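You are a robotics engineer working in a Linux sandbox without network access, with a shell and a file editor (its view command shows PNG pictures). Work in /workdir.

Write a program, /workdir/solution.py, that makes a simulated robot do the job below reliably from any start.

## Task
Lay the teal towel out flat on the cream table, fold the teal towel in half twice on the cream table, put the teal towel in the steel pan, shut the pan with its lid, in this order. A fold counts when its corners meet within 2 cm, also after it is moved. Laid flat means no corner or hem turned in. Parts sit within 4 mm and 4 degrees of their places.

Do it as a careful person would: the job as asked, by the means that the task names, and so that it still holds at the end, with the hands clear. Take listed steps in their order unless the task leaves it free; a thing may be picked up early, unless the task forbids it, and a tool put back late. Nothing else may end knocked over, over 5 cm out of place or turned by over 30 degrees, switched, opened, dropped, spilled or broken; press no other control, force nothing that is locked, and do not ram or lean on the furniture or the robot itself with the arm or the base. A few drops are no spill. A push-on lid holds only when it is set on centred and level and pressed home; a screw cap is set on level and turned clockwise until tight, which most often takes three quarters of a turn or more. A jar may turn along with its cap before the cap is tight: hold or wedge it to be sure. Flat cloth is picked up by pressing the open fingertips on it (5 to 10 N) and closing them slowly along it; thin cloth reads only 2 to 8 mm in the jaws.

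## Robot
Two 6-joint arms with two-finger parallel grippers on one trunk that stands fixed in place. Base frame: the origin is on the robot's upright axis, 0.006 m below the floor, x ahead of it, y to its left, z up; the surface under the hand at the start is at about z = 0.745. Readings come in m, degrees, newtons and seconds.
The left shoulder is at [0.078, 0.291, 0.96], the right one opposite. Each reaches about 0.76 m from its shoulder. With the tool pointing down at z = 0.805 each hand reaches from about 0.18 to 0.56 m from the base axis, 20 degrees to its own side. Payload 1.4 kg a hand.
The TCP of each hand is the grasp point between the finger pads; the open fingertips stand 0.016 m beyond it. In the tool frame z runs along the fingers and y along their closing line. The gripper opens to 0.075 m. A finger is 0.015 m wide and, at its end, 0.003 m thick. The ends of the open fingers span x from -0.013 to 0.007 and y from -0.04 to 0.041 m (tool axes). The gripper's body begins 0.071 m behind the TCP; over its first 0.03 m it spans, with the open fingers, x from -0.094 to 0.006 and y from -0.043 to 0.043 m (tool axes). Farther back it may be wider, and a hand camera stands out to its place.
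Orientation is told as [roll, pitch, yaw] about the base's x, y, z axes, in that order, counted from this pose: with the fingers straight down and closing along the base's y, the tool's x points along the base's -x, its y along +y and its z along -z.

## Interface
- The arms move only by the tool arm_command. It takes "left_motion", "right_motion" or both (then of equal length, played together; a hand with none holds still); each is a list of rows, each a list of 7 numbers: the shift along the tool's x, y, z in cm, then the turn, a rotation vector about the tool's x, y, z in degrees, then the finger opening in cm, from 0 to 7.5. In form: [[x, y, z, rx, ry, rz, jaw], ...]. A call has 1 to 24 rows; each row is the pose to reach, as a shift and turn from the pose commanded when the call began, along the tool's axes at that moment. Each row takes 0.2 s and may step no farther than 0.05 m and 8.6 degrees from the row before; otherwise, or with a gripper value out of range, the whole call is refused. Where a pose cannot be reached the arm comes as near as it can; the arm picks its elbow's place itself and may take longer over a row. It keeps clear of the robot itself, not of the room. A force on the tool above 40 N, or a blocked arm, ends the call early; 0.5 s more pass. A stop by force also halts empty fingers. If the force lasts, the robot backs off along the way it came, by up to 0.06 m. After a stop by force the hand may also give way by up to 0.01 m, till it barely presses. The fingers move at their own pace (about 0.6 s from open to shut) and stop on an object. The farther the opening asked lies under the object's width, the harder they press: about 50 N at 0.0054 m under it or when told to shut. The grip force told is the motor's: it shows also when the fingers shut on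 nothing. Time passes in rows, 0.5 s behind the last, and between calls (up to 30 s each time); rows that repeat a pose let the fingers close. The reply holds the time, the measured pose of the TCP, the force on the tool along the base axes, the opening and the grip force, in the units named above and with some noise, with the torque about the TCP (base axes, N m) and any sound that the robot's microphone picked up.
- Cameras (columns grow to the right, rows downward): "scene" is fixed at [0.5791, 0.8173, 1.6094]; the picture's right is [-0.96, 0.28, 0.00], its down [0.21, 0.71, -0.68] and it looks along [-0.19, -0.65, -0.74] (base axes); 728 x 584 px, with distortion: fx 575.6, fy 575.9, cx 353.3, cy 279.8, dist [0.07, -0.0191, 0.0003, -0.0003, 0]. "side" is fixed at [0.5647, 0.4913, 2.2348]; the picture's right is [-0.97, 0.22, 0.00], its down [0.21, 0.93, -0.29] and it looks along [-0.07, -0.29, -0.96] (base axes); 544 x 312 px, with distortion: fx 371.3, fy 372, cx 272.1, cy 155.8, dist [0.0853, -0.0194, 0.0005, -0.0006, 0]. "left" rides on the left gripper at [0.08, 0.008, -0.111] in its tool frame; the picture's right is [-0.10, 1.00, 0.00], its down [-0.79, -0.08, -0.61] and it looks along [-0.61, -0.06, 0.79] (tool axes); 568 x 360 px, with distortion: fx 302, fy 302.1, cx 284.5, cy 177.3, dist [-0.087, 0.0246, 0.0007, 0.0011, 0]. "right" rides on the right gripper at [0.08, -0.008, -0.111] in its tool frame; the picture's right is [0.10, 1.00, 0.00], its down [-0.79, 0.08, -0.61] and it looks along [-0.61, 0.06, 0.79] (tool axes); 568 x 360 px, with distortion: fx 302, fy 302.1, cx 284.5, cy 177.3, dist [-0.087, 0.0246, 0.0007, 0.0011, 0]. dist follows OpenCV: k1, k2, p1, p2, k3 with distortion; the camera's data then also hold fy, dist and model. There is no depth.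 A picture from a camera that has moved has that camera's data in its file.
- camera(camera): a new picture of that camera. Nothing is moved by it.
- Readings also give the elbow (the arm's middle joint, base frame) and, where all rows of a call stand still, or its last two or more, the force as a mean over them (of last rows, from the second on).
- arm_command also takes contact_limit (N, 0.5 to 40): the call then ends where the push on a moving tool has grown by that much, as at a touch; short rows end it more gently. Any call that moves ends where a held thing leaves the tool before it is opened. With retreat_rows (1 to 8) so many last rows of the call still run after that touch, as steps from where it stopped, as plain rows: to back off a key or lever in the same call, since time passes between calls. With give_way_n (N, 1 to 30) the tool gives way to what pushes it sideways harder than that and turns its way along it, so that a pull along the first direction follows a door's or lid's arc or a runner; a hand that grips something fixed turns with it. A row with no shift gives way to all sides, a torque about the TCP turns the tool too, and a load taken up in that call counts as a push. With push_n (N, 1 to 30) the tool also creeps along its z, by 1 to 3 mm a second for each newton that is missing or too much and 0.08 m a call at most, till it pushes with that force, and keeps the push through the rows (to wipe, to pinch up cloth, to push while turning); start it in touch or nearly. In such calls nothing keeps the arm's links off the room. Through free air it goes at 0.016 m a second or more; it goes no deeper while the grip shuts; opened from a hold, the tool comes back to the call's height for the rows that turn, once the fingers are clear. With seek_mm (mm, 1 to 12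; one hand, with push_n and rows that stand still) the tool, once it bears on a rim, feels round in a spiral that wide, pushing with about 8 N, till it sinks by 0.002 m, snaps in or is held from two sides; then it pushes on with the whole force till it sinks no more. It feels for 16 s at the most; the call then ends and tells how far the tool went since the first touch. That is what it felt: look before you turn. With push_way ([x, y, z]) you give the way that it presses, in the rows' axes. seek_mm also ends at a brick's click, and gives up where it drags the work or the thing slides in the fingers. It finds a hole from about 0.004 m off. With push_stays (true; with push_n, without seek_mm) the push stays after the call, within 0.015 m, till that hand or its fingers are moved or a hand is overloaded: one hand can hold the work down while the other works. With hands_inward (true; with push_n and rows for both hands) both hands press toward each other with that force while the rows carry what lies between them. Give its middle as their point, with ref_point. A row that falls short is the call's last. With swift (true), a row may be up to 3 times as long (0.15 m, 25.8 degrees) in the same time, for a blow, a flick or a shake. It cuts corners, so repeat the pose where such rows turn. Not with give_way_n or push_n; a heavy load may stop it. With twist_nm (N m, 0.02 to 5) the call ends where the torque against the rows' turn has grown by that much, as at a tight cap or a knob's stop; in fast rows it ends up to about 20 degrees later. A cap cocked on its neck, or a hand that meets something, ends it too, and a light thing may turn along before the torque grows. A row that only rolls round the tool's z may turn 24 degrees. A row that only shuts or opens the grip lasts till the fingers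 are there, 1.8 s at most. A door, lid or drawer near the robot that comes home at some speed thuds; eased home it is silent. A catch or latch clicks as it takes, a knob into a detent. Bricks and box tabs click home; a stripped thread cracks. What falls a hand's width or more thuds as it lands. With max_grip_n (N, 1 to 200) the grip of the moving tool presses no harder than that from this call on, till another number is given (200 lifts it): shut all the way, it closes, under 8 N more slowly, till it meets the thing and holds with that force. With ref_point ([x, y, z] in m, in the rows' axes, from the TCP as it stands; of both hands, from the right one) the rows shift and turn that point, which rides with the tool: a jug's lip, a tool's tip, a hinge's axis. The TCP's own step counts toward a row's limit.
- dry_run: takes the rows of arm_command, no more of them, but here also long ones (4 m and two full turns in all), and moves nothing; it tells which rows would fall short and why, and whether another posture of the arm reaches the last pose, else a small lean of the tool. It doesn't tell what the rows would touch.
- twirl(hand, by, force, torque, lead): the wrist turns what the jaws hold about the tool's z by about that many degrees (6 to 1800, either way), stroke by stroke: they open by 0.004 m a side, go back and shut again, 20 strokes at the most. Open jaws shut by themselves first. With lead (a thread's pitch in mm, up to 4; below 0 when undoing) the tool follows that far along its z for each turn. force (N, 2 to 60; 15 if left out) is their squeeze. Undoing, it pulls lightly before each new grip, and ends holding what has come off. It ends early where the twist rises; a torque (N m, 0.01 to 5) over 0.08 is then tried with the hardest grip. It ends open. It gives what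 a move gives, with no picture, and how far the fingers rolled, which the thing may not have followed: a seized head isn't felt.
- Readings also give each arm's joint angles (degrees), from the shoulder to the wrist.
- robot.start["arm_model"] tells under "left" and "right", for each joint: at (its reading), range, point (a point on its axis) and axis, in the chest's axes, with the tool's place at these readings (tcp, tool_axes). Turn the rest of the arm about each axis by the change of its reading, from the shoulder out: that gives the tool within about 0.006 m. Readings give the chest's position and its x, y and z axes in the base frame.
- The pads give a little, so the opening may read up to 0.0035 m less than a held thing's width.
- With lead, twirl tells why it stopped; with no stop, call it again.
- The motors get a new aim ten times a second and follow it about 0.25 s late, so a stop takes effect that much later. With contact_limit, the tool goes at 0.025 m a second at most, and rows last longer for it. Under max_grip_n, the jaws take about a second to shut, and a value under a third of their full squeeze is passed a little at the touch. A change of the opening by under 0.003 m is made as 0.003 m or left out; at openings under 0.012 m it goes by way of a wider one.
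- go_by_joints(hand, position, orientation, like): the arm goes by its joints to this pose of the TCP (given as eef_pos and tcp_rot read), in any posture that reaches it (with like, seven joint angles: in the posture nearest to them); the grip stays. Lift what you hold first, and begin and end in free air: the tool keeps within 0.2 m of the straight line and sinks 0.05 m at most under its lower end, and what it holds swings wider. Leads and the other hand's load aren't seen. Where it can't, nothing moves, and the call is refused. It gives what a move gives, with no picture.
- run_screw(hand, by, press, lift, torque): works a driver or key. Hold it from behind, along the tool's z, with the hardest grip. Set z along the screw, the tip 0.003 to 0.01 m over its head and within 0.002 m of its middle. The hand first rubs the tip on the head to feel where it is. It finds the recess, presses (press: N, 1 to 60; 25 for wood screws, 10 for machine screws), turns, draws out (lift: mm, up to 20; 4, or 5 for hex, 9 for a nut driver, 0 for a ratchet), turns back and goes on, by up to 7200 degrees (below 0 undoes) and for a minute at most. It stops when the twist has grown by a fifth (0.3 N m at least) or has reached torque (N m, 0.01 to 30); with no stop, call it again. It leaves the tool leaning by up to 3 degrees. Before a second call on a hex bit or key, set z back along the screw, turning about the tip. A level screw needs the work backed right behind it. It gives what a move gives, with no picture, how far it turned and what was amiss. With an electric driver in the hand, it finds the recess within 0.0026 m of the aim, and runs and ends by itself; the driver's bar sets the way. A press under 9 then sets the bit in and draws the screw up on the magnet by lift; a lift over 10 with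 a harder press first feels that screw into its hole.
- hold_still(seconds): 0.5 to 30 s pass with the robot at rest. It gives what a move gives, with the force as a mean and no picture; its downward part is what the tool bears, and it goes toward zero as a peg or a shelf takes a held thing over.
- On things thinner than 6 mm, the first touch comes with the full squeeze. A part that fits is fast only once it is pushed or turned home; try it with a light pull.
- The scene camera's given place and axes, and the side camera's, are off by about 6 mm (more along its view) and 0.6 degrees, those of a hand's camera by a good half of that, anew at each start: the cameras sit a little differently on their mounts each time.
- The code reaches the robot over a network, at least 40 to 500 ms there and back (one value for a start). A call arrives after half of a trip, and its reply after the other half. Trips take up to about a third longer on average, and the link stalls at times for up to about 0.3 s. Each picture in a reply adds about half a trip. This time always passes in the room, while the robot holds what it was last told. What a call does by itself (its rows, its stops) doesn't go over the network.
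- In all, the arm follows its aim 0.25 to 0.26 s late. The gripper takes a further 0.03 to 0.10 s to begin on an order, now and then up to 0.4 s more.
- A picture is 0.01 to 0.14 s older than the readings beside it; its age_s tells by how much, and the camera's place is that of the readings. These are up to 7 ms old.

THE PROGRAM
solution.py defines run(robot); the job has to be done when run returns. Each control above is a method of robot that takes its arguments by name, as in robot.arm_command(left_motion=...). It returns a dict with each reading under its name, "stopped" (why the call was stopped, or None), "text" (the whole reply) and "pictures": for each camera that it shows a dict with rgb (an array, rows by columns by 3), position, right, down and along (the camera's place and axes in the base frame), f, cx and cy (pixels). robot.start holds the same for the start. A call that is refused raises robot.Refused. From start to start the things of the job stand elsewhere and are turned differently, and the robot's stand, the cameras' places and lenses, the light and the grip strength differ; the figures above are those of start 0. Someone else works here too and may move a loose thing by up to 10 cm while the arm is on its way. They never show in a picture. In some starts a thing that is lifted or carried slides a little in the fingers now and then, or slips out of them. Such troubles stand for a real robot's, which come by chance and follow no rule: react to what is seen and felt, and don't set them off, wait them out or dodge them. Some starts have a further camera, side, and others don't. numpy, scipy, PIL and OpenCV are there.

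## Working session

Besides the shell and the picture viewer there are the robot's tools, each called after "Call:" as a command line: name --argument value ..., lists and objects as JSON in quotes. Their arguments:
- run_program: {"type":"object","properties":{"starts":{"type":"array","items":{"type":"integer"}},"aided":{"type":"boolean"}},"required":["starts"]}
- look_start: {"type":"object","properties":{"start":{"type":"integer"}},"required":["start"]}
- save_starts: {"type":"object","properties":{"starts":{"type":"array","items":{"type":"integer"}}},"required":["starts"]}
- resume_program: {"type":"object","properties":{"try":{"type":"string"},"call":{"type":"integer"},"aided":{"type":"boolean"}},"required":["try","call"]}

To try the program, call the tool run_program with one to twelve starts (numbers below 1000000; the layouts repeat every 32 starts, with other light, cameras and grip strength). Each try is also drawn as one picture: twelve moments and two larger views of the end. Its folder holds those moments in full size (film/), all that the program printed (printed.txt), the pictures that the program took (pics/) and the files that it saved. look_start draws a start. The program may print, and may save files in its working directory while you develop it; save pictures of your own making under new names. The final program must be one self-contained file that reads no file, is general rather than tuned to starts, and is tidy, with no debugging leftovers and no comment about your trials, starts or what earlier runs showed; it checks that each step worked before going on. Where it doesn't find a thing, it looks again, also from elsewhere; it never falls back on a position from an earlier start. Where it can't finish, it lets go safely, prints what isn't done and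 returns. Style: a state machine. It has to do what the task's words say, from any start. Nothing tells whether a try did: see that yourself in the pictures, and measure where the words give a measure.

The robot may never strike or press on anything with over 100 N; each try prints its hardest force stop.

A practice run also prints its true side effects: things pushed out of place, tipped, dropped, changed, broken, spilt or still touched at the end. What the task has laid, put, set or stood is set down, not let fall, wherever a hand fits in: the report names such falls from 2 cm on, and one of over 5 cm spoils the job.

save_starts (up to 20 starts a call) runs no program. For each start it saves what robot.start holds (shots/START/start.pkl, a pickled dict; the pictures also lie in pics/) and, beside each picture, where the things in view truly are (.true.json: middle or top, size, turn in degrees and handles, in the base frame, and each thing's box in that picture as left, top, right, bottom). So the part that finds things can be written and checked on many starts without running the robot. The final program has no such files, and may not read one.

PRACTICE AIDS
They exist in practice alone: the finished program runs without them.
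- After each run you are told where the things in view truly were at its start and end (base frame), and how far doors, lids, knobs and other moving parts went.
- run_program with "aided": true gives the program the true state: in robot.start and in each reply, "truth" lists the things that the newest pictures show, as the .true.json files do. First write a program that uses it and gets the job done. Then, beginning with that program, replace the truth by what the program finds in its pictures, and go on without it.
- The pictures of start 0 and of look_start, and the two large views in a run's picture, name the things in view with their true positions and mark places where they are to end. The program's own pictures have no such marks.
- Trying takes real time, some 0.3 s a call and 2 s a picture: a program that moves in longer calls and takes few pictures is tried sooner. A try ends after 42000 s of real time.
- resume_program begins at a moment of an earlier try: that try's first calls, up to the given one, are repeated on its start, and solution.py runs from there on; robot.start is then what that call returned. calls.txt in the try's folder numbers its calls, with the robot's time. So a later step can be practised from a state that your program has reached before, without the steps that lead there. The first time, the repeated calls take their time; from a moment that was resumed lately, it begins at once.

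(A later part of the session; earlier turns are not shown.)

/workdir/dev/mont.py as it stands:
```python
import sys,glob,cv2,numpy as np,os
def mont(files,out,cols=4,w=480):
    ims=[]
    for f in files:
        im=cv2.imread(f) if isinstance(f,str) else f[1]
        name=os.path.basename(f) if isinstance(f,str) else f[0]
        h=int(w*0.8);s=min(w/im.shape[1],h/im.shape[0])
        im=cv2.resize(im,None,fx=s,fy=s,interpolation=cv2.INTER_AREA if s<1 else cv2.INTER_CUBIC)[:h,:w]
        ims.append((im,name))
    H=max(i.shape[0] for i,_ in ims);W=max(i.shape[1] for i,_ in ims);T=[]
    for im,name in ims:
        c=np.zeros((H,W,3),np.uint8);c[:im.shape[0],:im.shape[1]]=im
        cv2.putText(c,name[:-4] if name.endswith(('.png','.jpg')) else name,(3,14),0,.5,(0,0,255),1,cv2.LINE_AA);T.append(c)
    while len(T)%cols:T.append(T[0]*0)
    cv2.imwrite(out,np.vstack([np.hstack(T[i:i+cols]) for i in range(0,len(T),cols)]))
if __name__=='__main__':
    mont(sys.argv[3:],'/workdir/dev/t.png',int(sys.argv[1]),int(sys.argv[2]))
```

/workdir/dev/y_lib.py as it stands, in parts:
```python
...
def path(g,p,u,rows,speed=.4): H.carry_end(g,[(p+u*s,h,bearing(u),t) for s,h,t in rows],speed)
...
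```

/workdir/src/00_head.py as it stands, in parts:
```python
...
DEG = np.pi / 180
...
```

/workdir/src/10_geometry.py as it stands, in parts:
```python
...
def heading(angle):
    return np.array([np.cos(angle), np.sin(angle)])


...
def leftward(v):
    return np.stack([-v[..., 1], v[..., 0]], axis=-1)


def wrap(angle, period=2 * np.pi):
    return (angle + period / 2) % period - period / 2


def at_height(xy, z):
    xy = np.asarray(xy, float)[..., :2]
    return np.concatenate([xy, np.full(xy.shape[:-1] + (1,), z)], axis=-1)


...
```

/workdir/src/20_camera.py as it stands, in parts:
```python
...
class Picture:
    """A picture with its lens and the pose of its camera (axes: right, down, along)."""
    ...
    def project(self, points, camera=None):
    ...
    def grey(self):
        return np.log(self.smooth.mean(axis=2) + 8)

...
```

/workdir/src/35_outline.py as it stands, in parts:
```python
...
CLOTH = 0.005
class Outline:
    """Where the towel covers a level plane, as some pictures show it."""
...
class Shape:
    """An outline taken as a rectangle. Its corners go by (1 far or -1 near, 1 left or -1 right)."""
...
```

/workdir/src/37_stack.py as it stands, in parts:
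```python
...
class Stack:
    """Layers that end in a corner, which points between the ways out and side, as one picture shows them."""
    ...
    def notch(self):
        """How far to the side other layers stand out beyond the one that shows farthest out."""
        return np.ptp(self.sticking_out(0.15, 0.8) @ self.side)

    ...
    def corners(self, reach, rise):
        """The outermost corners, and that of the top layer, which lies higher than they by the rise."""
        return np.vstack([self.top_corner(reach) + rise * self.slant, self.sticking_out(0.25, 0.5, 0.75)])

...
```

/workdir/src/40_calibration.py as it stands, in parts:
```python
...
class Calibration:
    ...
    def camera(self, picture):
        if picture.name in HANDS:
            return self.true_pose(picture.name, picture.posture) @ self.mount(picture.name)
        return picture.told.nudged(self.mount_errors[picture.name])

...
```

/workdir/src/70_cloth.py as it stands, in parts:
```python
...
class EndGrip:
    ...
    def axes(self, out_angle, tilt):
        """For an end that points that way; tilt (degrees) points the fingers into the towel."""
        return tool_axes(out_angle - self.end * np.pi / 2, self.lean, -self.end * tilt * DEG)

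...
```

View /workdir/dev/t1.png

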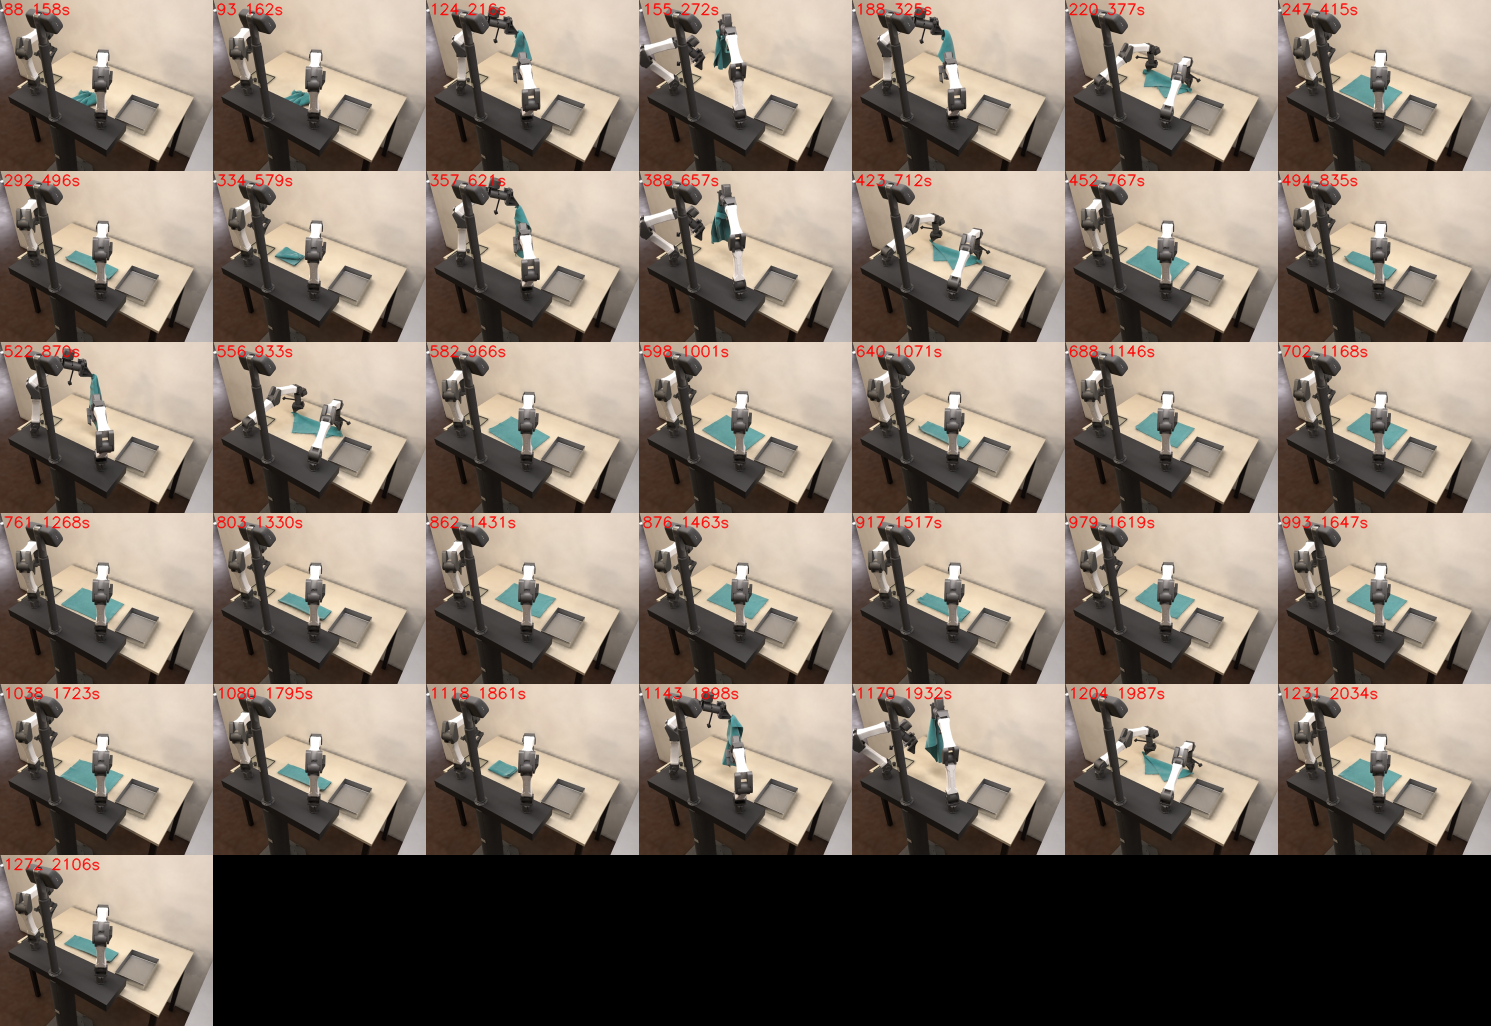

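View /workdir/dev/t.png

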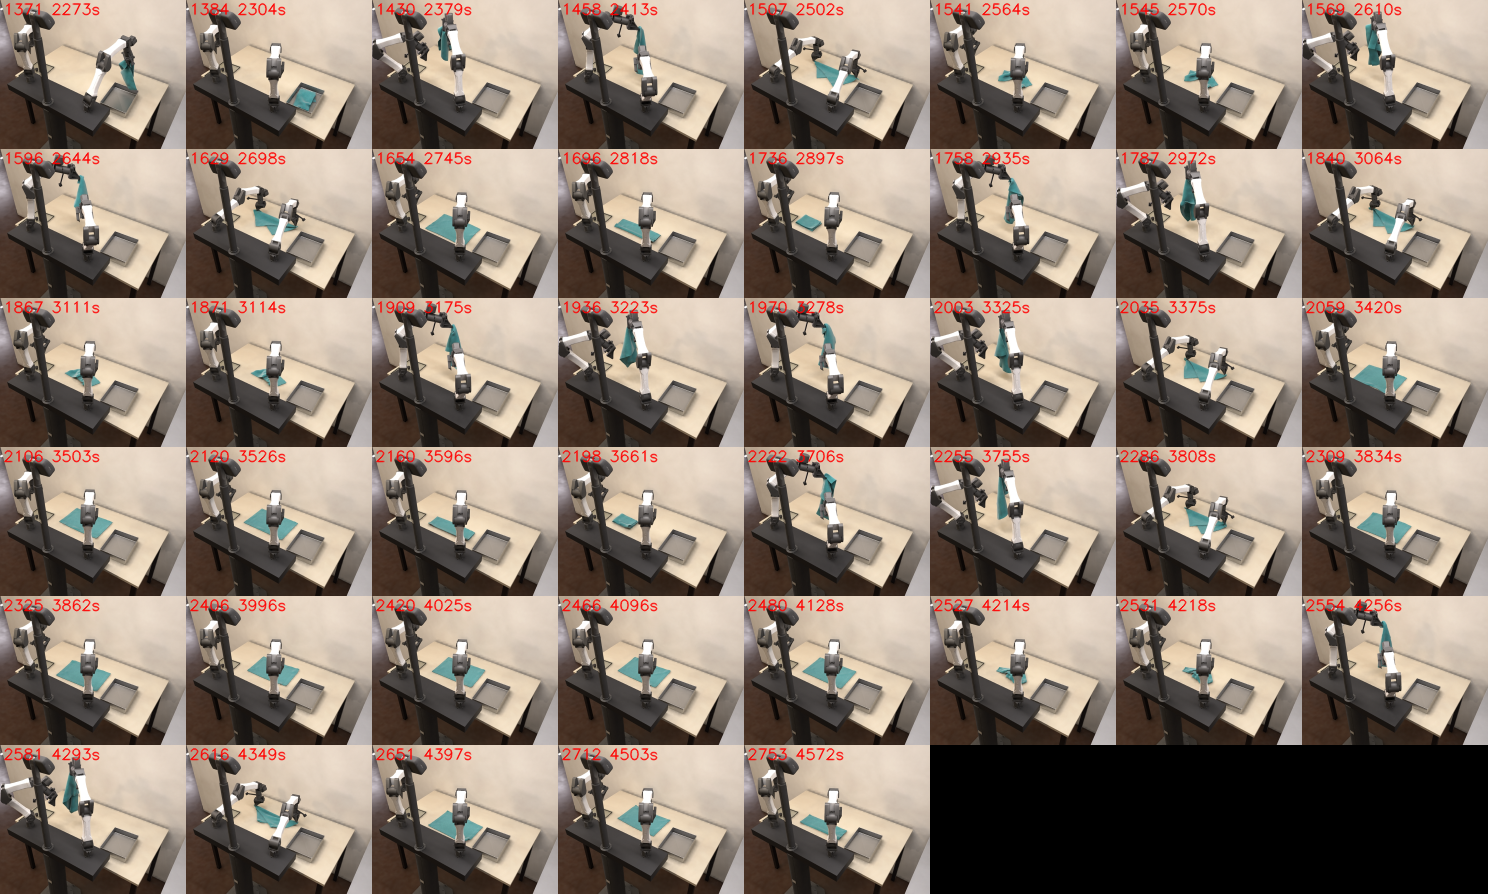

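```bash
cd /workdir; cat src/37_stack.py src/72_bundle.py; ls runs/124_start2007/pics/ | grep png | sort -n | awk -F_ '$1>245 && $1<1300' | sed 's/.png//; s/_left/L/; s/_right/R/; s/_scene/S/' | tr '\n' ' '
```

```text
# ---------------------------------------------------------------- measuring a fold

def spread(points):
    """The largest distance between any two points."""
    return length(points[:, None] - points).max()


class Stack:
    """Layers that end in a corner, which points between the ways out and side, as one picture shows them."""

    CELL, MARGIN, CLEAR_STEP = 0.001, 0.025, 0.06

    def __init__(self, picture, z, near, out, side, radius=0.05):
        inward = np.arange(-self.MARGIN, 0.075, self.CELL)
        self.out, self.side = out, side
        self.corner = Outline([picture], z, near, radius + 0.07).corner(out + side, near, radius)
        self.grid = self.corner - inward[:, None, None] * side - inward[None, :, None] * out
        pixels = picture.project(at_height(self.grid, z))
        self.cloth, self.grey = sample(picture.towel, pixels) > 0.5, sample(picture.grey, pixels)
        self.cells = self.grid[ndimage.binary_erosion(self.cloth)]
        self.slant = (picture.camera.p[:2] - self.corner) / (picture.camera.p[2] - z)
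        if len(self.cells) < 1000:
            raise StepFailed("the towel isn't where it was expected")

    def sticking_out(self, *shares):
        """The outermost corners, seen along ways between side (share 0) and out (share 1)."""
        return self.cells[[np.argmax(self.cells @ (share * self.out + (1 - share) * self.side)) for share in shares]]

    def notch(self):
        """How far to the side other layers stand out beyond the one that shows farthest out."""
        return np.ptp(self.sticking_out(0.15, 0.8) @ self.side)

    def top_corner(self, reach):
        """Where the top layer's edges meet, no farther in than that; each shows as a step up from its shadow."""
        score = (self.last_edges(self.cloth, self.grey) + 0.02) * (self.last_edges(self.cloth.T, self.grey.T).T + 0.02)
        score /= 1 + (length(self.grid - self.corner) / 0.03) ** 2
        count = round((self.MARGIN + reach) / self.CELL)
        return self.grid[np.unravel_index(score[:count, :count].argmax(), (count, count))]

    def corners(self, reach, rise):
        """The outermost corners, and that of the top layer, which lies higher than they by the rise."""
        return np.vstack([self.top_corner(reach) + rise * self.slant, self.sticking_out(0.25, 0.5, 0.75)])

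    def last_edges(self, cloth, grey):
        """For each cell, how clearly an edge runs down its column from there, with no other edge farther in."""
        step = np.roll(grey, -2, axis=1) - np.roll(grey, 1, axis=1)
        step -= np.maximum(ndimage.median_filter(step, (3, 13)), 0)
        step = np.where(np.roll(cloth, 3, axis=1), step / self.CLEAR_STEP, 1.0)
        step = np.clip(np.where(cloth, step, 0), -1.5, 1.5)
        lines = np.max([np.mean([np.roll(step, (-down, -round(slant * down)), axis=(0, 1)) for down in range(2, 24)],
                                axis=0)
                        for slant in np.arange(-0.3, 0.31, 0.075)], axis=0)
        lines = np.interp(lines, (0.2, 0.7, 1.5), (0, 0.8, 1))
        lines[:, 72:] = 0
        return lines * (1 - np.max([np.roll(lines, -shift, axis=1) for shift in range(7, 28)], axis=0))


# ---------------------------------------------------------------- handling the twice folded towel

@dataclass
class CornerGrip:
    """The fingers squeeze the open corner from both sides, which lines its layers up and keeps them together.

    The x axis of the towel's place points to the hems; the corner is at the left end (1) or at the right one (-1).
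    """
    hand: str
    end: int
    facing: int  # 1 if the hand faces the way in which the corner points, else -1
    lean: float  # degrees

    def angle(self, place):
        return place.yaw + self.end * np.pi / 4

    def corner(self, place):
        return place.to_base(np.r_[TOWEL_HALF / 2 * [1, self.end], 0])

    def axes(self, angle, more_lean=0.0):
        return tool_axes(angle + np.pi * (self.facing < 0), self.facing * (self.lean + more_lean) * DEG)

    def pose(self, place, depth=0.028):
        """The open fingertips stand just beside the towel; on its edges they would miss the lowest layer."""
        return tip_pose(self.corner(place) - at_height(depth * heading(self.angle(place)), 0),
                        self.axes(self.angle(place)))

    def dragged(self, place, distance, aside):
        """Where the towel ends if the corner is drawn at that angle from its diagonal; it swings in behind."""
        way = bearing(self.corner(place) - place.p) + aside
        turned = level_pose(place.p, place.p[2], place.yaw + aside * (1 - np.exp(-distance / 0.25)))
        return turned.shifted(self.corner(place) - self.corner(turned) + at_height(distance * heading(way), 0))


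class Bundle:
    """Carrying the twice folded towel."""

    # The fingertips on their way down to a place: across, along, height, and their twist in degrees.
    # The towel trails in over the rim, and the last pull goes across; else a corner would stay tucked under.
    LANDING = np.array([(0.015, -0.13, 0.3, 10), (0.015, -0.13, 0.17, 10),
                        (-0.005, -0.06, 0.142, 10), (-0.04, 0.02, 0.11, 15),
                        (-0.014, 0.045, 0.085, 18), (0.03, 0.071, 0.055, 11), (0.06, 0.092, 0.015, 0)])
    LIFTING = np.array([(0.052, 0.08, 0.06), (0.025, 0.05, 0.15), (0, 0.02, 0.28)])
    FULL, RELEASE_JAW, DRAG_DEPTH = 0.009, 0.06, 0.053

    def __init__(self, body, scene, hands):
        self.body, self.scene, self.hands = body, scene, hands
        self.squeeze = 15  # newtons, no more than it takes: a hard grip leaves the corner crumpled

    def grips(self, hand, end, place):
        """The most upright grip that can be made facing either way."""
        for facing in (1, -1):
            options = (CornerGrip(hand, end, facing, lean) for lean in sorted(range(-15, 31, 5), key=abs))
            yield from itertools.islice((grip for grip in options if self.hands.fits(hand, grip.pose(place), JAW_OPEN)),
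                                        1)

    def poses(self, grip, place, rows, lean=0):
        return [self.body.reaching_pose(grip.hand, place.to_base([x, grip.end * y, z]),
                                        grip.axes(grip.angle(place) + grip.end * twist * DEG, lean))
                for x, y, z, twist in rows]

    def landing(self, grip, goal):
        """How far the hand has to depart from the best way of laying the towel down there, and its poses."""
        for lean in sorted(range(-50, 51, 5), key=abs):
            with suppress(StepFailed):
                last = self.poses(grip, goal, self.LANDING[-1:], lean)[0]
                if self.scene.gap_to_things(last.shifted(-0.012 * UP), self.RELEASE_JAW) > 0.004:
                    departure = length(turn_vector(grip.pose(goal).axes.T @ last.axes)) / DEG
                    return (departure + abs(grip.lean),
                            self.poses(grip, goal, [self.LANDING[0], *refined(self.LANDING)], lean))
        return np.inf, None

    def stower(self):
        return self.scene.nearer_hand(self.scene.places["pan"].p)

    def plan(self, grips):
        """The best of these grips, the place in the pan and the poses that lay the towel there, or None."""
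        pan = self.scene.places["pan"]
        goals = [level_pose(pan.p, pan.p[2], pan.yaw + half_turn) for half_turn in (0, np.pi)]
        options = [(*self.landing(grip, goal), grip, goal) for grip, goal in itertools.product(grips, goals)]
        cost, poses, grip, goal = min(options, key=lambda option: option[0], default=(np.inf,) * 4)
        return (grip, goal, poses) if cost < 75 else None

    def plan_drag(self, end, place):
        """The grip with which a hand draws the towel to where the stower can take it, and the place where it ends."""
        stower, options = self.stower(), []
        grips = [grip for hand in (OTHER[stower], stower) for grip in self.grips(hand, end, place)]
        for grip, distance, aside in itertools.product(grips, np.arange(0.05, 0.36, 0.02),
                                                       np.arange(-60, 61, 15) * DEG):
            goal = grip.dragged(place, distance, aside)
            room = self.scene.room_at(border(goal.p, goal.yaw, TOWEL_HALF / 2)).min()
            if room > 0.005 and self.hands.fits(grip.hand, grip.pose(goal, self.DRAG_DEPTH), 0.025):
                cost = distance + 0.05 * abs(aside) + 8 * max(0.0, 0.025 - room)
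                options += [(cost - 5 * spare, grip, goal, grip.dragged(place, distance - spare, aside))
                            for spare in (0.03, 0.012, 0)]
        for _, grip, goal, short in sorted(options, key=lambda option: option[0]):
            if all(self.plan(self.grips(stower, end, near)) for near in (short, goal)):
                return grip, goal
        raise StepFailed("the folded towel lies out of reach")

    def take(self, grip, place):
        """Get hold of all four layers; gives the towel's place as seen from close by."""
        hands, out, expected = self.hands, heading(grip.angle(place)), grip.corner(place)[:2]
        self.body.travel({OTHER[grip.hand]: rest_posture(OTHER[grip.hand], 30 * DEG)})
        corner = hands.hover(grip.hand, grip.pose(place), 2.5 * CLOTH, walls=False).square_corner(out, expected)
        place = place.shifted(at_height(corner - expected, 0))
        hands.press(grip.hand, [(grip.pose(place), jaw) for jaw in np.linspace(JAW_OPEN, 0, 13)], (4, 10), self.squeeze)
        dbg_end("took", grip, place)
        return place

    def let_go(self, grip):
        """Open the fingers, and pat down the ridge that they have made."""
        body, hand = self.body, grip.hand
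        self.hands.put_down({hand: np.zeros(2)}, 0.015, self.RELEASE_JAW)
        over = body.aimed_pose(hand)
        pat = over.shifted(at_height(-0.008 * grip.facing * heading(body.yaw(hand)),
                                     self.scene.table_z + 0.012 - over.to_base(TIP)[2]))
        body.move({hand: [(pose, 0.02) for pose in (over, over, pat, pat, pat, over)]}, 0.3)

    def drag(self, grip, place, goal):
        """Draw the towel along under the fingertips, which moves all its layers alike."""
        start, end = (grip.pose(spot, self.DRAG_DEPTH).shifted(UP * 0.002) for spot in (place, goal))
        self.body.travel({OTHER[grip.hand]: rest_posture(OTHER[grip.hand], 30 * DEG)})
        self.body.go_to(grip.hand, start.shifted(UP * 0.06), 0.025)
        self.hands.guide({grip.hand: [start.towards(end, share) for share in (0, *np.linspace(0, 1, 8), 1)]
                          + [end.shifted(UP * 0.09)]}, 0.25)
        dbg_end("off", grip, goal)

    def lift(self, grip, place, over):
        """Raise the towel from its place, and swing it to that pose."""
        hand = grip.hand
        self.hands.carry({hand: place.to_base(self.LIFTING * [1, grip.end, 1])}, 0.4)
        postures = np.linspace(self.body.aimed_posture(hand), posture_for(hand, over), 10)[1:]
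        self.hands.guide({hand: [forward(hand, posture)[0] for posture in postures]}, 0.4)

    def lay(self, grip, poses):
        self.hands.guide({grip.hand: poses}, 0.4)
        dbg("laid", self.body.opening(grip.hand))
        self.let_go(grip)
247S 249L 251L 253R 255L 257R 259L 271R 292S 294L 296L 298R 300R 302L 305L 309L 321R 324R 329L 334S 336L 338R 342L 357S 358R 363R 369R 373R 388S 389L 394L 396L 421L 422R 423S 427R 429R 452S 454L 456L 458R 460L 462R 464L 475R 494S 496L 498L 500R 502R 504R 507L 522S 523R 528R 530R 554L 555R 556S 560L 582S 584L 586L 588R 590L 592R 598S 600L 602L 604R 606L 608R 610L 621R 640S 642L 644L 646R 648L 651L 654L 666R 688S 690L 692L 694R 696L 702S 704L 706L 708R 710L 712L 724L 726L 737R 739R 761S 763L 765L 767R 769L 771R 773L 784R 803S 805L 807L 809R 811L 814L 817L 829R 840R 862S 864L 866L 868R 870L 876S 878L 880L 882R 884L 886L 898R 917S 919L 921L 923R 925R 927L 930L 933L 945R 956R 979S 981L 983L 985R 987L 993S 995L 997L 999R 1001L 1003L 1015R 1017R 1038S 1040L 1042L 1044R 1046L 1048R 1050L 1062R 1080S 1082L 1084L 1086R 1088L 1091L 1094L 1106R 1109R 1113L 1118S 1120L 1122R 1126L 1128L 1143S 1144R 1153R 1155R 1170S 1171L 1176L 1178L 1202L 1203R 1204S 1208R 1210R 1231S 1233L 1235L 1237R 1239L 1241R 1243L 1254R 1272S 1274L 1276L 1278R 1280L 1282R 1284L 1287L 1290L 
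```

```bash
cd /workdir/runs/124_start2007/pics; python3 /workdir/dev/mont.py 4 390 302_left.png 305_left.png 321_right.png 324_right.png 329_left.png 336_left.png 338_right.png 342_left.png 496_left.png 498_left.png 500_right.png 502_right.png 648_left.png 651_left.png 654_left.png 666_right.png 811_left.png 814_left.png 927_left.png 930_left.png 1088_left.png 1091_left.png 1113_left.png 1126_left.png
```

```text
(no output)
```

View /workdir/dev/t.png

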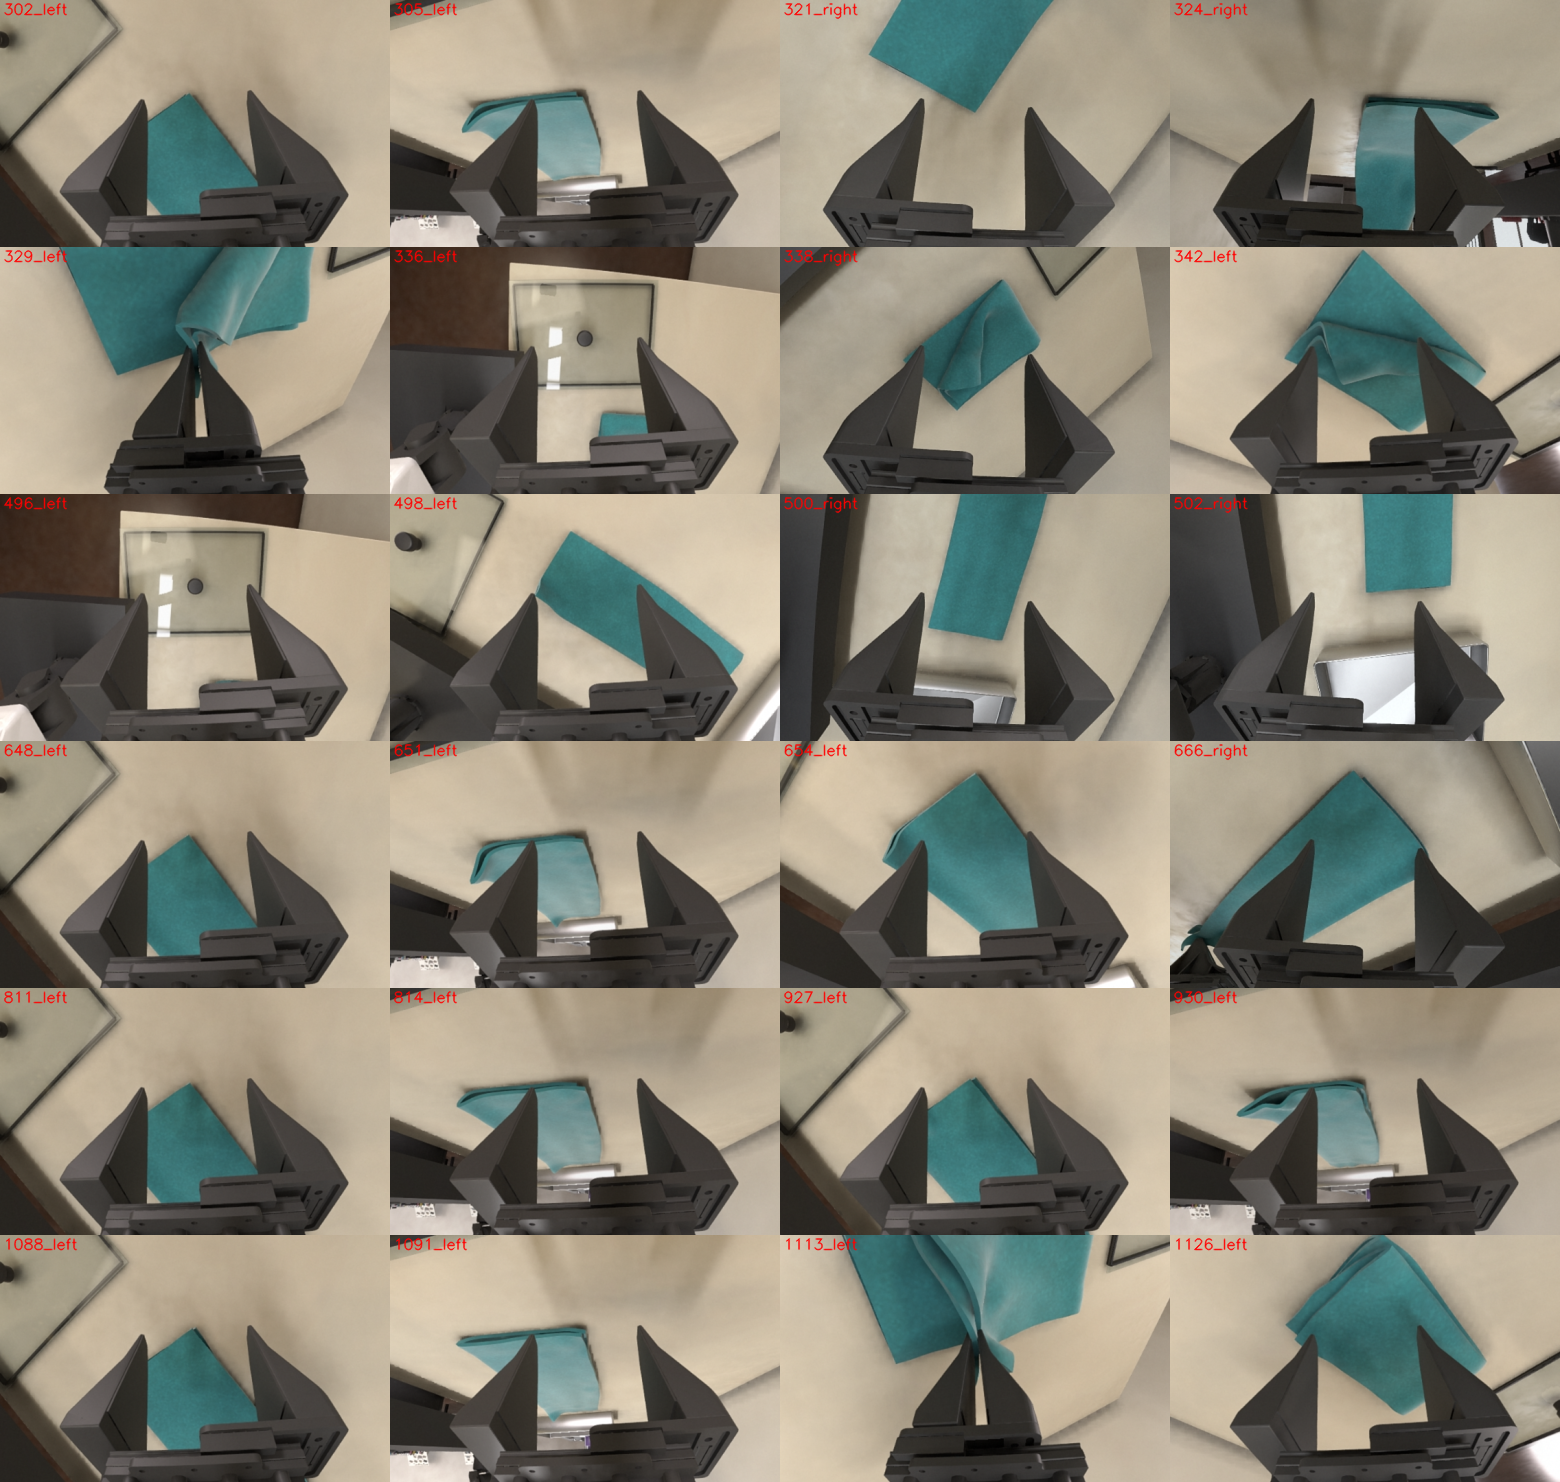

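```bash
cd /workdir; cat src/20_camera.py; cat dev/load.py; cat dev/t92.py | head -60; cat dev/var.py dev/job.py | head -150
```

```text
# ---------------------------------------------------------------- pictures

class Picture:
    """A picture with its lens and the pose of its camera (axes: right, down, along)."""

    def __init__(self, name, data):
        self.name = name
        self.rgb = np.asarray(data["rgb"], np.uint8)
        self.focal = np.array([data["f"], data.get("fy", data["f"])], float)
        self.middle = np.array([data["cx"], data["cy"]], float)
        self.dist = np.asarray(data.get("dist", np.zeros(5)), float)
        axes = np.column_stack([data["right"], data["down"], data["along"]])
        self.told = Pose(np.asarray(data["position"], float), turn(turn_vector(axes)))
        self.camera = self.told
        self.posture = None
        self.hidden = np.zeros(self.rgb.shape[:2], np.uint8)

    def project(self, points, camera=None):
        local = (camera or self.camera).from_base(points)
        x, y = np.moveaxis(local[..., :2] / np.maximum(local[..., 2:], 1e-3), -1, 0)
        k1, k2, p1, p2, k3 = self.dist
        r2 = np.minimum(x * x + y * y, 1.8)
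        xy = np.clip(x * y, -1, 1)
        gain = 1 + r2 * (k1 + r2 * (k2 + r2 * k3))
        bent = np.stack([x * gain + 2 * p1 * xy + p2 * (r2 + 2 * np.minimum(x * x, 1.8)),
                         y * gain + 2 * p2 * xy + p1 * (r2 + 2 * np.minimum(y * y, 1.8))], axis=-1)
        return np.clip(bent * self.focal + self.middle, -2e4, 2e4)

    def hide_balls(self, balls):
        for ball, pixel, local in zip(balls, self.project(balls[:, :3]), self.camera.from_base(balls[:, :3])):
            if local[2] > 0.45 * length(local):
                radius = self.focal[0] * ball[3] * length(local) / local[2] ** 2
                cv2.circle(self.hidden, pixel.round().astype(int).tolist(), int(radius), 1, -1)

    def hide_hull(self, points):
        local = self.camera.from_base(points)
        ahead = points[local[:, 2] > 0.4 * length(local)]
        if len(ahead) > 2:
            cv2.fillConvexPoly(self.hidden, cv2.convexHull(self.project(ahead).round().astype(np.int32)), 1)

    def hide_fingers(self, tool, jaw):
        """Mask the fingers and the body of a hand."""
        for side in (1, -1):
            self.hide_hull(tool.to_base((FINGER + [0, jaw / 2, 0]) * [1, side, 1]))
        self.hide_hull(tool.to_base(box_corners(PALM)))

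    @cached_property
    def smooth(self):
        return cv2.GaussianBlur(self.rgb.astype(np.float32), (0, 0), 0.7)

    @cached_property
    def tealness(self):
        """How much more green and blue than red each pixel is, beyond the bright table's share."""
        red, green, blue = np.moveaxis(self.smooth + 6, 2, 0)
        ratio = np.log((green + blue) / 2 / red)
        bright = red >= 0.75 * np.percentile(red[::4, ::4], 96)
        return ratio - np.percentile(ratio[bright], 30)

    @cached_property
    def towel(self):
        """Mask of the teal pixels."""
        _, green, blue = np.moveaxis(self.smooth + 6, 2, 0)
        sure = ((self.tealness > 0.5) & (np.abs(np.log(green / blue)) < 0.32)).astype(np.uint8)
        sure = cv2.morphologyEx(sure, cv2.MORPH_OPEN, disc(1))
        grown = ndimage.binary_dilation(sure, iterations=40, mask=self.tealness > 0.4)
        grown = ndimage.binary_dilation(grown, iterations=4, mask=self.tealness > 0.29)
        return cv2.morphologyEx(grown.astype(np.uint8), cv2.MORPH_CLOSE, disc(2))

    @cached_property
    def grey(self):
        return np.log(self.smooth.mean(axis=2) + 8)

    @cached_property
    def clear_grey(self):
        """Log brightness; not a number on the robot and on the towel."""
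        return np.where(cv2.dilate(self.hidden | self.towel, disc(3)) > 0, np.float32(np.nan), self.grey)

    @cached_property
    def dark_lines(self):
        lines = cv2.morphologyEx(self.grey, cv2.MORPH_BLACKHAT, disc(9 if self.name in HANDS else 4))
        return np.where(np.isnan(self.clear_grey), np.float32(np.nan), lines)


def disc(radius):
    return cv2.getStructuringElement(cv2.MORPH_ELLIPSE, (2 * radius + 1,) * 2)


def sample(image, pixels, outside=0.0):
    pixels = np.asarray(pixels, np.float32)
    values = cv2.remap(np.asarray(image, np.float32), pixels.reshape(-1, pixels.shape[-2], 2), None,
                       cv2.INTER_LINEAR, borderValue=(outside,) * 3)
    return values.reshape(pixels.shape[:-1] + image.shape[2:])
import glob,pickle,json,sys,time
sys.path.insert(0,'/workdir/dev')
from mont import mont
for f in sorted(glob.glob('/workdir/src/*.py')): exec(compile(open(f).read(),f,'exec'))
np.set_printoptions(precision=3,suppress=True,linewidth=200)
SHOTS=sorted(int(f.split('/')[-1]) for f in glob.glob('/workdir/shots/*'))
def shot(s):
    d=pickle.load(open(f'/workdir/shots/{s}/start.pkl','rb'))
    t=json.load(open(f'/workdir/shots/{s}/pics/000_scene.true.json'))['things']
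    return d,{x['name'].split()[-1]:x for x in t}
def rpose(d,h): return Pose(np.array(d[h+'_eef_pos']),Rotation.from_euler('xyz',d[h+'_tcp_rot'],degrees=True).as_matrix()@TOOL_DOWN)
def calls(run):
    out=[]
    with open(f'/workdir/runs/{run}/calls.pkl','rb') as f:
        while True:
            try: out.append(pickle.load(f))
            except EOFError: return out
def decode(r):
    r=dict(r);r['pictures']={k:dict(v,rgb=cv2.imdecode(v['rgb'],1)) for k,v in r['pictures'].items()};return r
class Replay:
    class Refused(Exception):pass
    def __init__(s,run):
        s.c=calls(run);s.n=0;s.truth={};s.start=s.get(0)
    def get(s,n):
        r=decode(s.c[n][2])
        for x in r.get('truth') or []: s.truth[x['name'].split()[-1]]=x
        return r
    def __getattr__(s,name):
        def call(**kw):
            s.n+=1;assert s.c[s.n][0]==name,(s.n,name);return s.get(s.n)
        return call
def picture_at(R,b,n):
    k=n
    while 'left_eef_pos' not in R.c[k][2]:k-=1
    b.readings=R.c[k][2];R.n=n-1;p=b.look(R.c[n][1]['camera']);p.n=n;p.readings=b.readings;return p
import io,zlib,os,re
def snaps(run):
    out={}
    with open(f'/workdir/runs/{run}/snaps.pkl','rb') as f:
        while True:
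            try:n,b=pickle.load(f);out[n]=b
            except EOFError:return out
class _U(pickle.Unpickler):
    def persistent_load(s,k): return s.R if k=='ROBOT' else globals()[k]
def job_at(run,n,R=None):
    S=snaps(run);k=max(x for x in S if x<=n);u=_U(io.BytesIO(zlib.decompress(S[k])));u.R=R or Replay(run);u.R.n=k;return u.load(),u.R
def runs(k): return [os.path.basename(d) for d in sorted(glob.glob(f'/workdir/runs/{k}_*'))]
def logs(run,word): return [int(m.group(1)) for m in re.finditer(r'^ *(\d+) (?:t\d+ )?'+word,open(f'/workdir/runs/{run}/log.txt').read(),re.M)]
def pics(R,b,lo,hi): return [picture_at(R,b,n) for n in range(lo,hi+1) if R.c[n][0]=='camera']
dbg=dbg_lid=dbg_shape=dbg_end=lambda *a:None
exec(open('/workdir/dev/load.py').read())
# crops round the true corners, with the truth projected by the calibrated camera
ims=[]
for a in sys.argv[1:]:
    run,rng=a.split(':');run=run.replace('_','_start');lo,hi=map(int,rng.split('-'));job,R=job_at(run,hi)
    for p in pics(R,job.body,lo,hi):
        C=np.array(R.truth['towel']['own_corners']);px=p.project(C);ok=(px>0).all(1)&(px<p.rgb.shape[1::-1]).all(1)
        if not ok.any(): continue
        c=px[ok][length(px[ok]-p.middle).argmin()];im=cv2.warpAffine(p.rgb,np.array([[3,0,165-3*c[0]],[0,3,165-3*c[1]]]),(330,330))
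        for q in px[ok]: cv2.circle(im,tuple(np.round(165+3*(q-c)).astype(int)),2,(255,0,0),-1)
        cv2.putText(im,f"{run[9:]} {p.n} {p.name[0]}",(4,14),0,.5,(0,0,0),1);ims.append(im);print(run,p.n,p.name,np.round(1000*(p.camera.p-C[ok][0])),np.round(p.posture/DEG) if p.name in HANDS else '')
while len(ims)%4: ims.append(0*ims[0])
cv2.imwrite('dev/t.png',np.vstack([np.hstack(ims[i:i+4]) for i in range(0,len(ims),4)])[...,::-1])
MAX_T=2400
def after(job,name,nxt):
    global MAX_T
    if name=='fold_once' and ROBOT.t<2200: MAX_T=max(MAX_T,ROBOT.t+450)
    if nxt is State.FETCH_LID and not job.stowed and ROBOT.t<2400: MAX_T=max(MAX_T,ROBOT.t+300)
    if nxt is State.GRAB and ROBOT.t>2050: MAX_T=0
    return nxt

# ======== job harness
import io as _io
JOB=None
def dbg(*a): print('    ',ROBOT.n,*[np.round(x,4).tolist() if isinstance(x,(np.ndarray,float)) else x for x in a])
def mm(v): return np.round(np.asarray(v,float)*1000).astype(int).tolist()
def true_corners(): return np.array(TRUTH['towel']['own_corners']) if 'towel' in TRUTH else np.zeros((4,3))
def truth_line():
    if 'towel' not in TRUTH: return ''
    c=true_corners()-UP*JOB.scene.table_z;d=length(c[:,None,:2]-c[None,:,:2])
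    if d.max()<.08: JOB.z4=c[:,2];k=np.argsort(c[:,2]);return f"GAP {d.max()*1000:.0f} {mm(c[k]-np.r_[c[:,:2].mean(0),0])} at {mm(c[:,:2].mean(0))}"
    if max(d[1,2],d[0,3])<.06: return f"gaps {mm((c[1]-c[2])*np.sign(c[1,2]-c[2,2]))} {mm((c[0]-c[3])*np.sign(c[0,2]-c[3,2]))} at {mm(c[[1,0]])}"
    return f"open {TRUTH['towel']['lies_open']} {mm(c)}"
def err(name,place):
    if name not in TRUTH: return f"{name} {mm(place.p)} {place.yaw/DEG:.1f}"
    T=TRUTH[name];c=np.array(T.get('centre') or T['top']);h={'lid':.02,'pan':.03,'table':0}[name]
    return f"{name} err {mm(place.to_base([0,0,h])-c)} {wrap(place.yaw/DEG-T['yaw']-90*(name=='table'),180):.1f}"
def dbg_lid(tag,place,share,guess): dbg(tag,err('lid',place),f"tilt {np.arccos(min(1,place.axes[2,2]))/DEG:.1f}/{TRUTH.get('lid',{}).get('tilt')} share {share:.2f} z {mm(place.p[2]-JOB.scene.table_z)} guess",err('lid',guess))
def dbg_shape(s): dbg('shape',mm(s.centre),f'yaw {s.yaw/DEG:.0f} area {s.outline.area:.3f}','size',mm(s.size),'w',mm(s.widths),'l',mm(s.lengths),'ang',[round(a/DEG) for a in s.angles.values()],'rag',mm(s.raggedness),'|',truth_line())
def dbg_end(tag,grip,place):
    o=f"o{JOB.body.opening(grip.hand)*1000:.1f}"
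    if 'towel' not in TRUTH: return dbg(tag,o)
    ROBOT.camera(camera=grip.hand);c=place.from_base(true_corners())*[1,grip.end,1];c=c[np.argsort(c[:,2])];d=c-np.r_[c[:,:2].mean(0),0]
    dbg(tag,o,f"GAP {spread(d[:,:2])*1000:.0f}",mm(d),*([mm(place.from_base(np.array(TRUTH['towel']['corners']))*[1,grip.end,1]),mm(TRUTH['towel']['top_z']-place.p[2])] if tag=='off' else []))
def dbg_final():
    if 'lid' in TRUTH: L,P=TRUTH['lid'],TRUTH['pan'];dbg('LID',mm(np.array(L['centre'])-P['centre']),wrap(L['yaw']-P['yaw'],180),'tilt',L['tilt'],truth_line())
class _P(_pk.Pickler):
    def persistent_id(s,o):
        if o is ROBOT: return 'ROBOT'
        if isinstance(o,type) and globals().get(o.__name__) is o and o.__module__==Job.__module__: return o.__name__
class _U(_pk.Unpickler):
    def persistent_load(s,k): return globals()[k]
def snapshot(job):
    import zlib
    for p in job.body.lenses.values(): p.rgb=p.hidden=None
    f=_io.BytesIO();o=job.shape and job.shape.outline
    if o: keep=o.grid,o.mask;o.grid=o.mask=None
    _P(f).dump(job)
    if o: o.grid,o.mask=keep
    with open('snaps.pkl','ab') as g: _pk.dump((ROBOT.n,zlib.compress(f.getvalue())),g)
def _wrap(name):
    fn=getattr(Job,name)
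    def go(self):
        if name in globals().get('STOP_AT',()) or ROBOT.t>globals().get('MAX_T',1500): print(ROBOT.n,'stop at',name);snapshot(self);return State.DONE
        snapshot(self);print(ROBOT.n,f't{ROBOT.t:.0f}',name.upper(),[round(self.body.opening(h)*1000,1) for h in HANDS if self.body.jaw[h]<.002] or '')
        try: nxt=fn(self)
        except StepFailed as e:
            print('   FAILED at',ROBOT.n,' < '.join(f'{f.name}:{f.lineno}' for f in _tb.extract_tb(e.__traceback__)[:0:-1]));raise
        if 'after' in globals(): nxt=after(self,name,nxt)
        if name=='calibrate': dbg(*[err(n,p) for n,p in self.scene.places.items()],err('table',self.scene.table))
        if name=='clear_site': dbg('site',mm(self.site.p[:2]),round(self.site.yaw/DEG),'lid gap',mm(outside(self.site,TOWEL_HALF,border(self.scene.places['lid'].p,self.scene.places['lid'].yaw,OUTER_HALF)).min()))
        if name in('grab','take_tail','take_flap','take_hem','unfold') and 'towel' in TRUTH:
            ROBOT.camera(camera='scene');dbg('held',*[(h[0],int(length(true_corners()-self.body.tip(h)).argmin()),mm(length(true_corners()-self.body.tip(h)).min())) for h in HANDS if self.body.holds(h)])
        return nxt
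    setattr(Job,name,go)
_loc=Scene.locate
def _locate(self,name,pictures):
    old=self.places[name];ok=_loc(self,name,pictures);share=refine_place(pictures,name,self.places[name],(2,))[1];moved=length(old.p-self.places[name].p)
    if self.table is None: return ok
    if not ok or share<.7 or moved>.008 or pictures[0].name!='scene': dbg('locate',pictures[0].name,ok,f'{share:.2f} moved',mm(moved),err(name,self.places[name]))
    return ok
Scene.locate=_locate
@logged
def run(robot):
    global JOB
    for s in State:
        if hasattr(Job,s.name.lower()): _wrap(s.name.lower())
    if 'SNAP' in globals():
        import zlib
        JOB=_U(_io.BytesIO(zlib.decompress(SNAP))).load();JOB.body.wait(.5)
        if 'tweak' in globals(): tweak(JOB)
    else: JOB=Job(robot)
    JOB.run()

def dbg_rel(tag,v,seat):
    if 'lid' not in TRUTH: return dbg(tag,v)
    ROBOT.camera(camera='right');L,P=TRUTH['lid'],TRUTH['pan'];d=np.array(L['centre'])-P['centre']
    dbg(tag,v,f"{mm(d@seat.axes)} {wrap(L['yaw']-P['yaw'],180):.0f} t{L['tilt']}")

def dbg_held(hand,out):
    if 'towel' not in TRUTH: return dbg('held2',JOB.body.opening(hand))
    c=true_corners()-JOB.body.tip(hand);ax=JOB.body.pose(hand).axes;k=np.argsort(length(c))
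    if length(c[k[2]])>.1: k=k[:2];JOB.two=k[np.argsort(-c[k]@ax[:,2])]
    dbg('held2',f"o{JOB.body.opening(hand)*1000:.1f}",mm(-c[JOB.two]@ax))


def dbg_pair(corner,out,side,a,low):
    t=''
    if 'towel' in TRUTH:
        c=true_corners();c=c[np.argsort(length(c[:,:2]-corner))[:2]];c=c[np.argsort(c[:,2])][:,:2]-corner;t=mm(np.c_[c@side,c@out])
    dbg('pair',mm(a),low if low is None else mm(low),t)
def dbg_stack(v,shape,end,notch,low,crease):
    t=''
    if 'towel' in TRUTH:
        c=true_corners();c=c[np.argsort(c[:,2])][:,:2];d=c-c[:2].mean(0);t=f"true {mm(spread(c))} {mm(np.c_[d@shape.across,end*d@shape.along])}"
    dbg('stack',f"{mm(v)}n{mm(notch)}l{'-' if low is None else mm(low)}c{mm(crease)}",t)

def VARIANT(k=1): return round(abs(ROBOT.start['left_eef_pos'][0])*1e4)//k%2
```

```bash
cd /workdir; cat > dev/clean.py <<'E'
exec(open('/workdir/dev/load.py').read())
def cpic(run,n):
    f=glob.glob(f'/workdir/runs/{run}/pics/{n:03d}_*.png')[0]; d=json.load(open(f[:-3]+'json')); d['rgb']=cv2.imread(f)[...,::-1].copy()
    p=Picture(f[:-4].split('_')[-1],d); p.n=n; return p
def cseq(run):
    return sorted((int(os.path.basename(f).split('_')[0]),os.path.basename(f).split('_')[1][:-4]) for f in glob.glob(f'/workdir/runs/{run}/pics/*.png'))
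def look_point(p,z):
    # the place between the fingertips
    ray=p.camera.axes@np.array([0,(150-p.middle[1])/p.focal[1],1]); return (p.camera.p+ray*(z-p.camera.p[2])/ray[2])[:2]
def stack_img(s,pts,label):
    g=s.grey-np.median(s.grey[s.cloth]); im=np.clip(128+g*500,0,255).astype(np.uint8); im=cv2.cvtColor(cv2.resize(im,None,fx=3,fy=3),cv2.COLOR_GRAY2BGR)
    for k,q in enumerate(pts):
        d=s.corner-q; cv2.circle(im,(int(3*(25+1000*d@s.out)),int(3*(25+1000*d@s.side))),3,(0,0,255) if k==0 else (255,0,0),-1)
    return (label,im[:240])
E
cat > dev/t131.py <<'E'
exec(open('/workdir/dev/clean.py').read())
L=[]
for n in (302,305,648,651,811,814,927,930,1088,1091,1284,1287):
    p=cpic('124_start2007',n); z=.745
    o=Outline([p],z,look_point(p,z),.15); sh=Shape(o,0); 
    yaw=wrap(sh.yaw,np.pi/2); side,out=heading(yaw),leftward(heading(yaw))
    s=Stack(p,z,look_point(p,z),out,side,.08); c=s.corners(.024,CLOTH/2)
    L.append(stack_img(s,c,f'{n} off {1000*np.ptp(c@side):.0f} notch {1000*s.notch():.0f} yaw {yaw/DEG:.0f}'))
mont(L,'dev/t.png',4,330)
E
python3 dev/t131.py
```

```text
(no output)
```

View /workdir/dev/t.png

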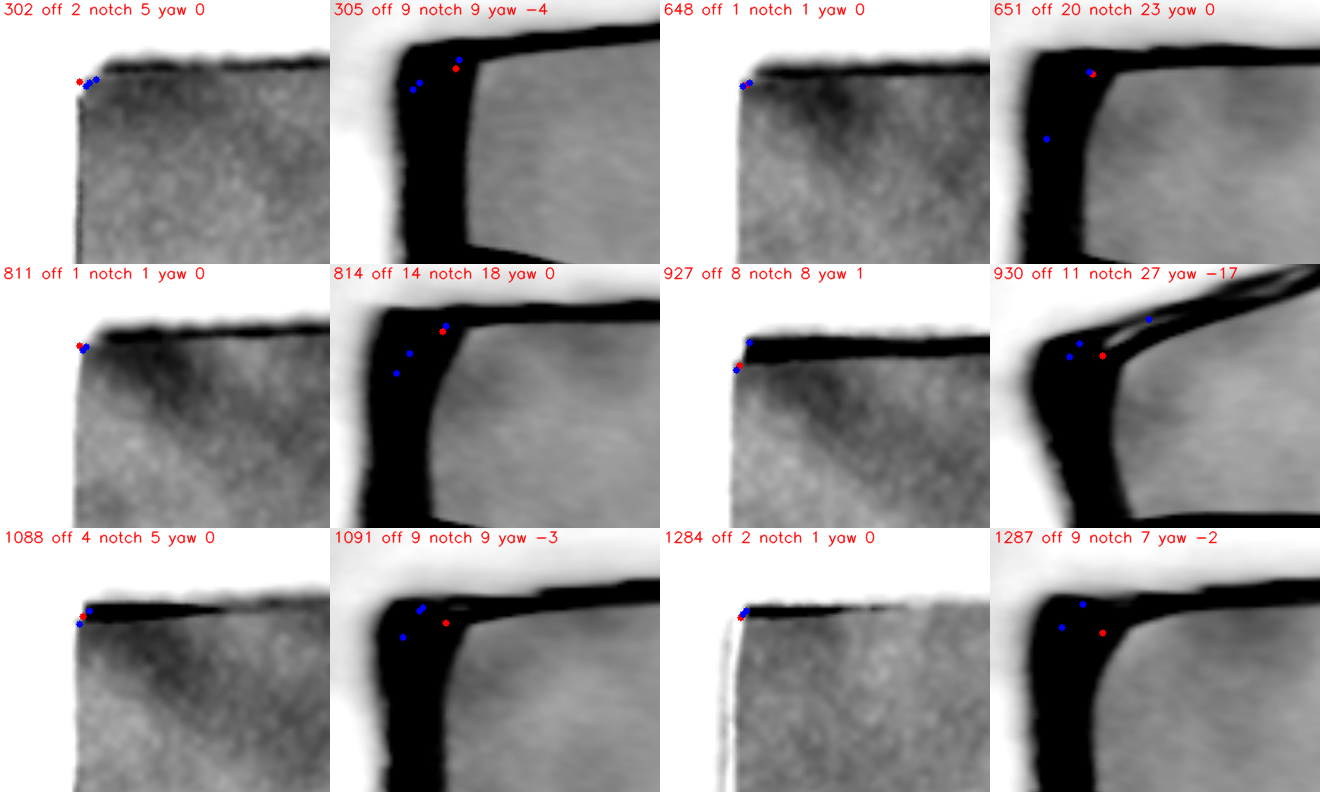

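```bash
cd /workdir; cat > dev/t131.py <<'E'
exec(open('/workdir/dev/clean.py').read())
L=[]
for n in (305,651,814,930,1091,1287):
    p=cpic('124_start2007',n); z=.745
    side,out=heading(0),leftward(heading(0))
    s=Stack(p,z,look_point(p,z),out,side,.08); c=p.project(at_height(s.corner,z))
    M=np.array([[6,0,300-6*c[0]],[0,6,100-6*c[1]]]); im=cv2.warpAffine((255*(p.rgb/255)**.55).astype(np.uint8),M,(480,240),flags=cv2.INTER_CUBIC)[...,::-1].copy()
    m=cv2.warpAffine(p.towel*255,M,(480,240))>127
    cv2.drawContours(im,cv2.findContours(m.astype(np.uint8),0,1)[0],-1,(0,0,255),1)
    L.append((str(n),im))
mont(L,'dev/t.png',3,480)
E
python3 dev/t131.py
```

```text
(no output)
```

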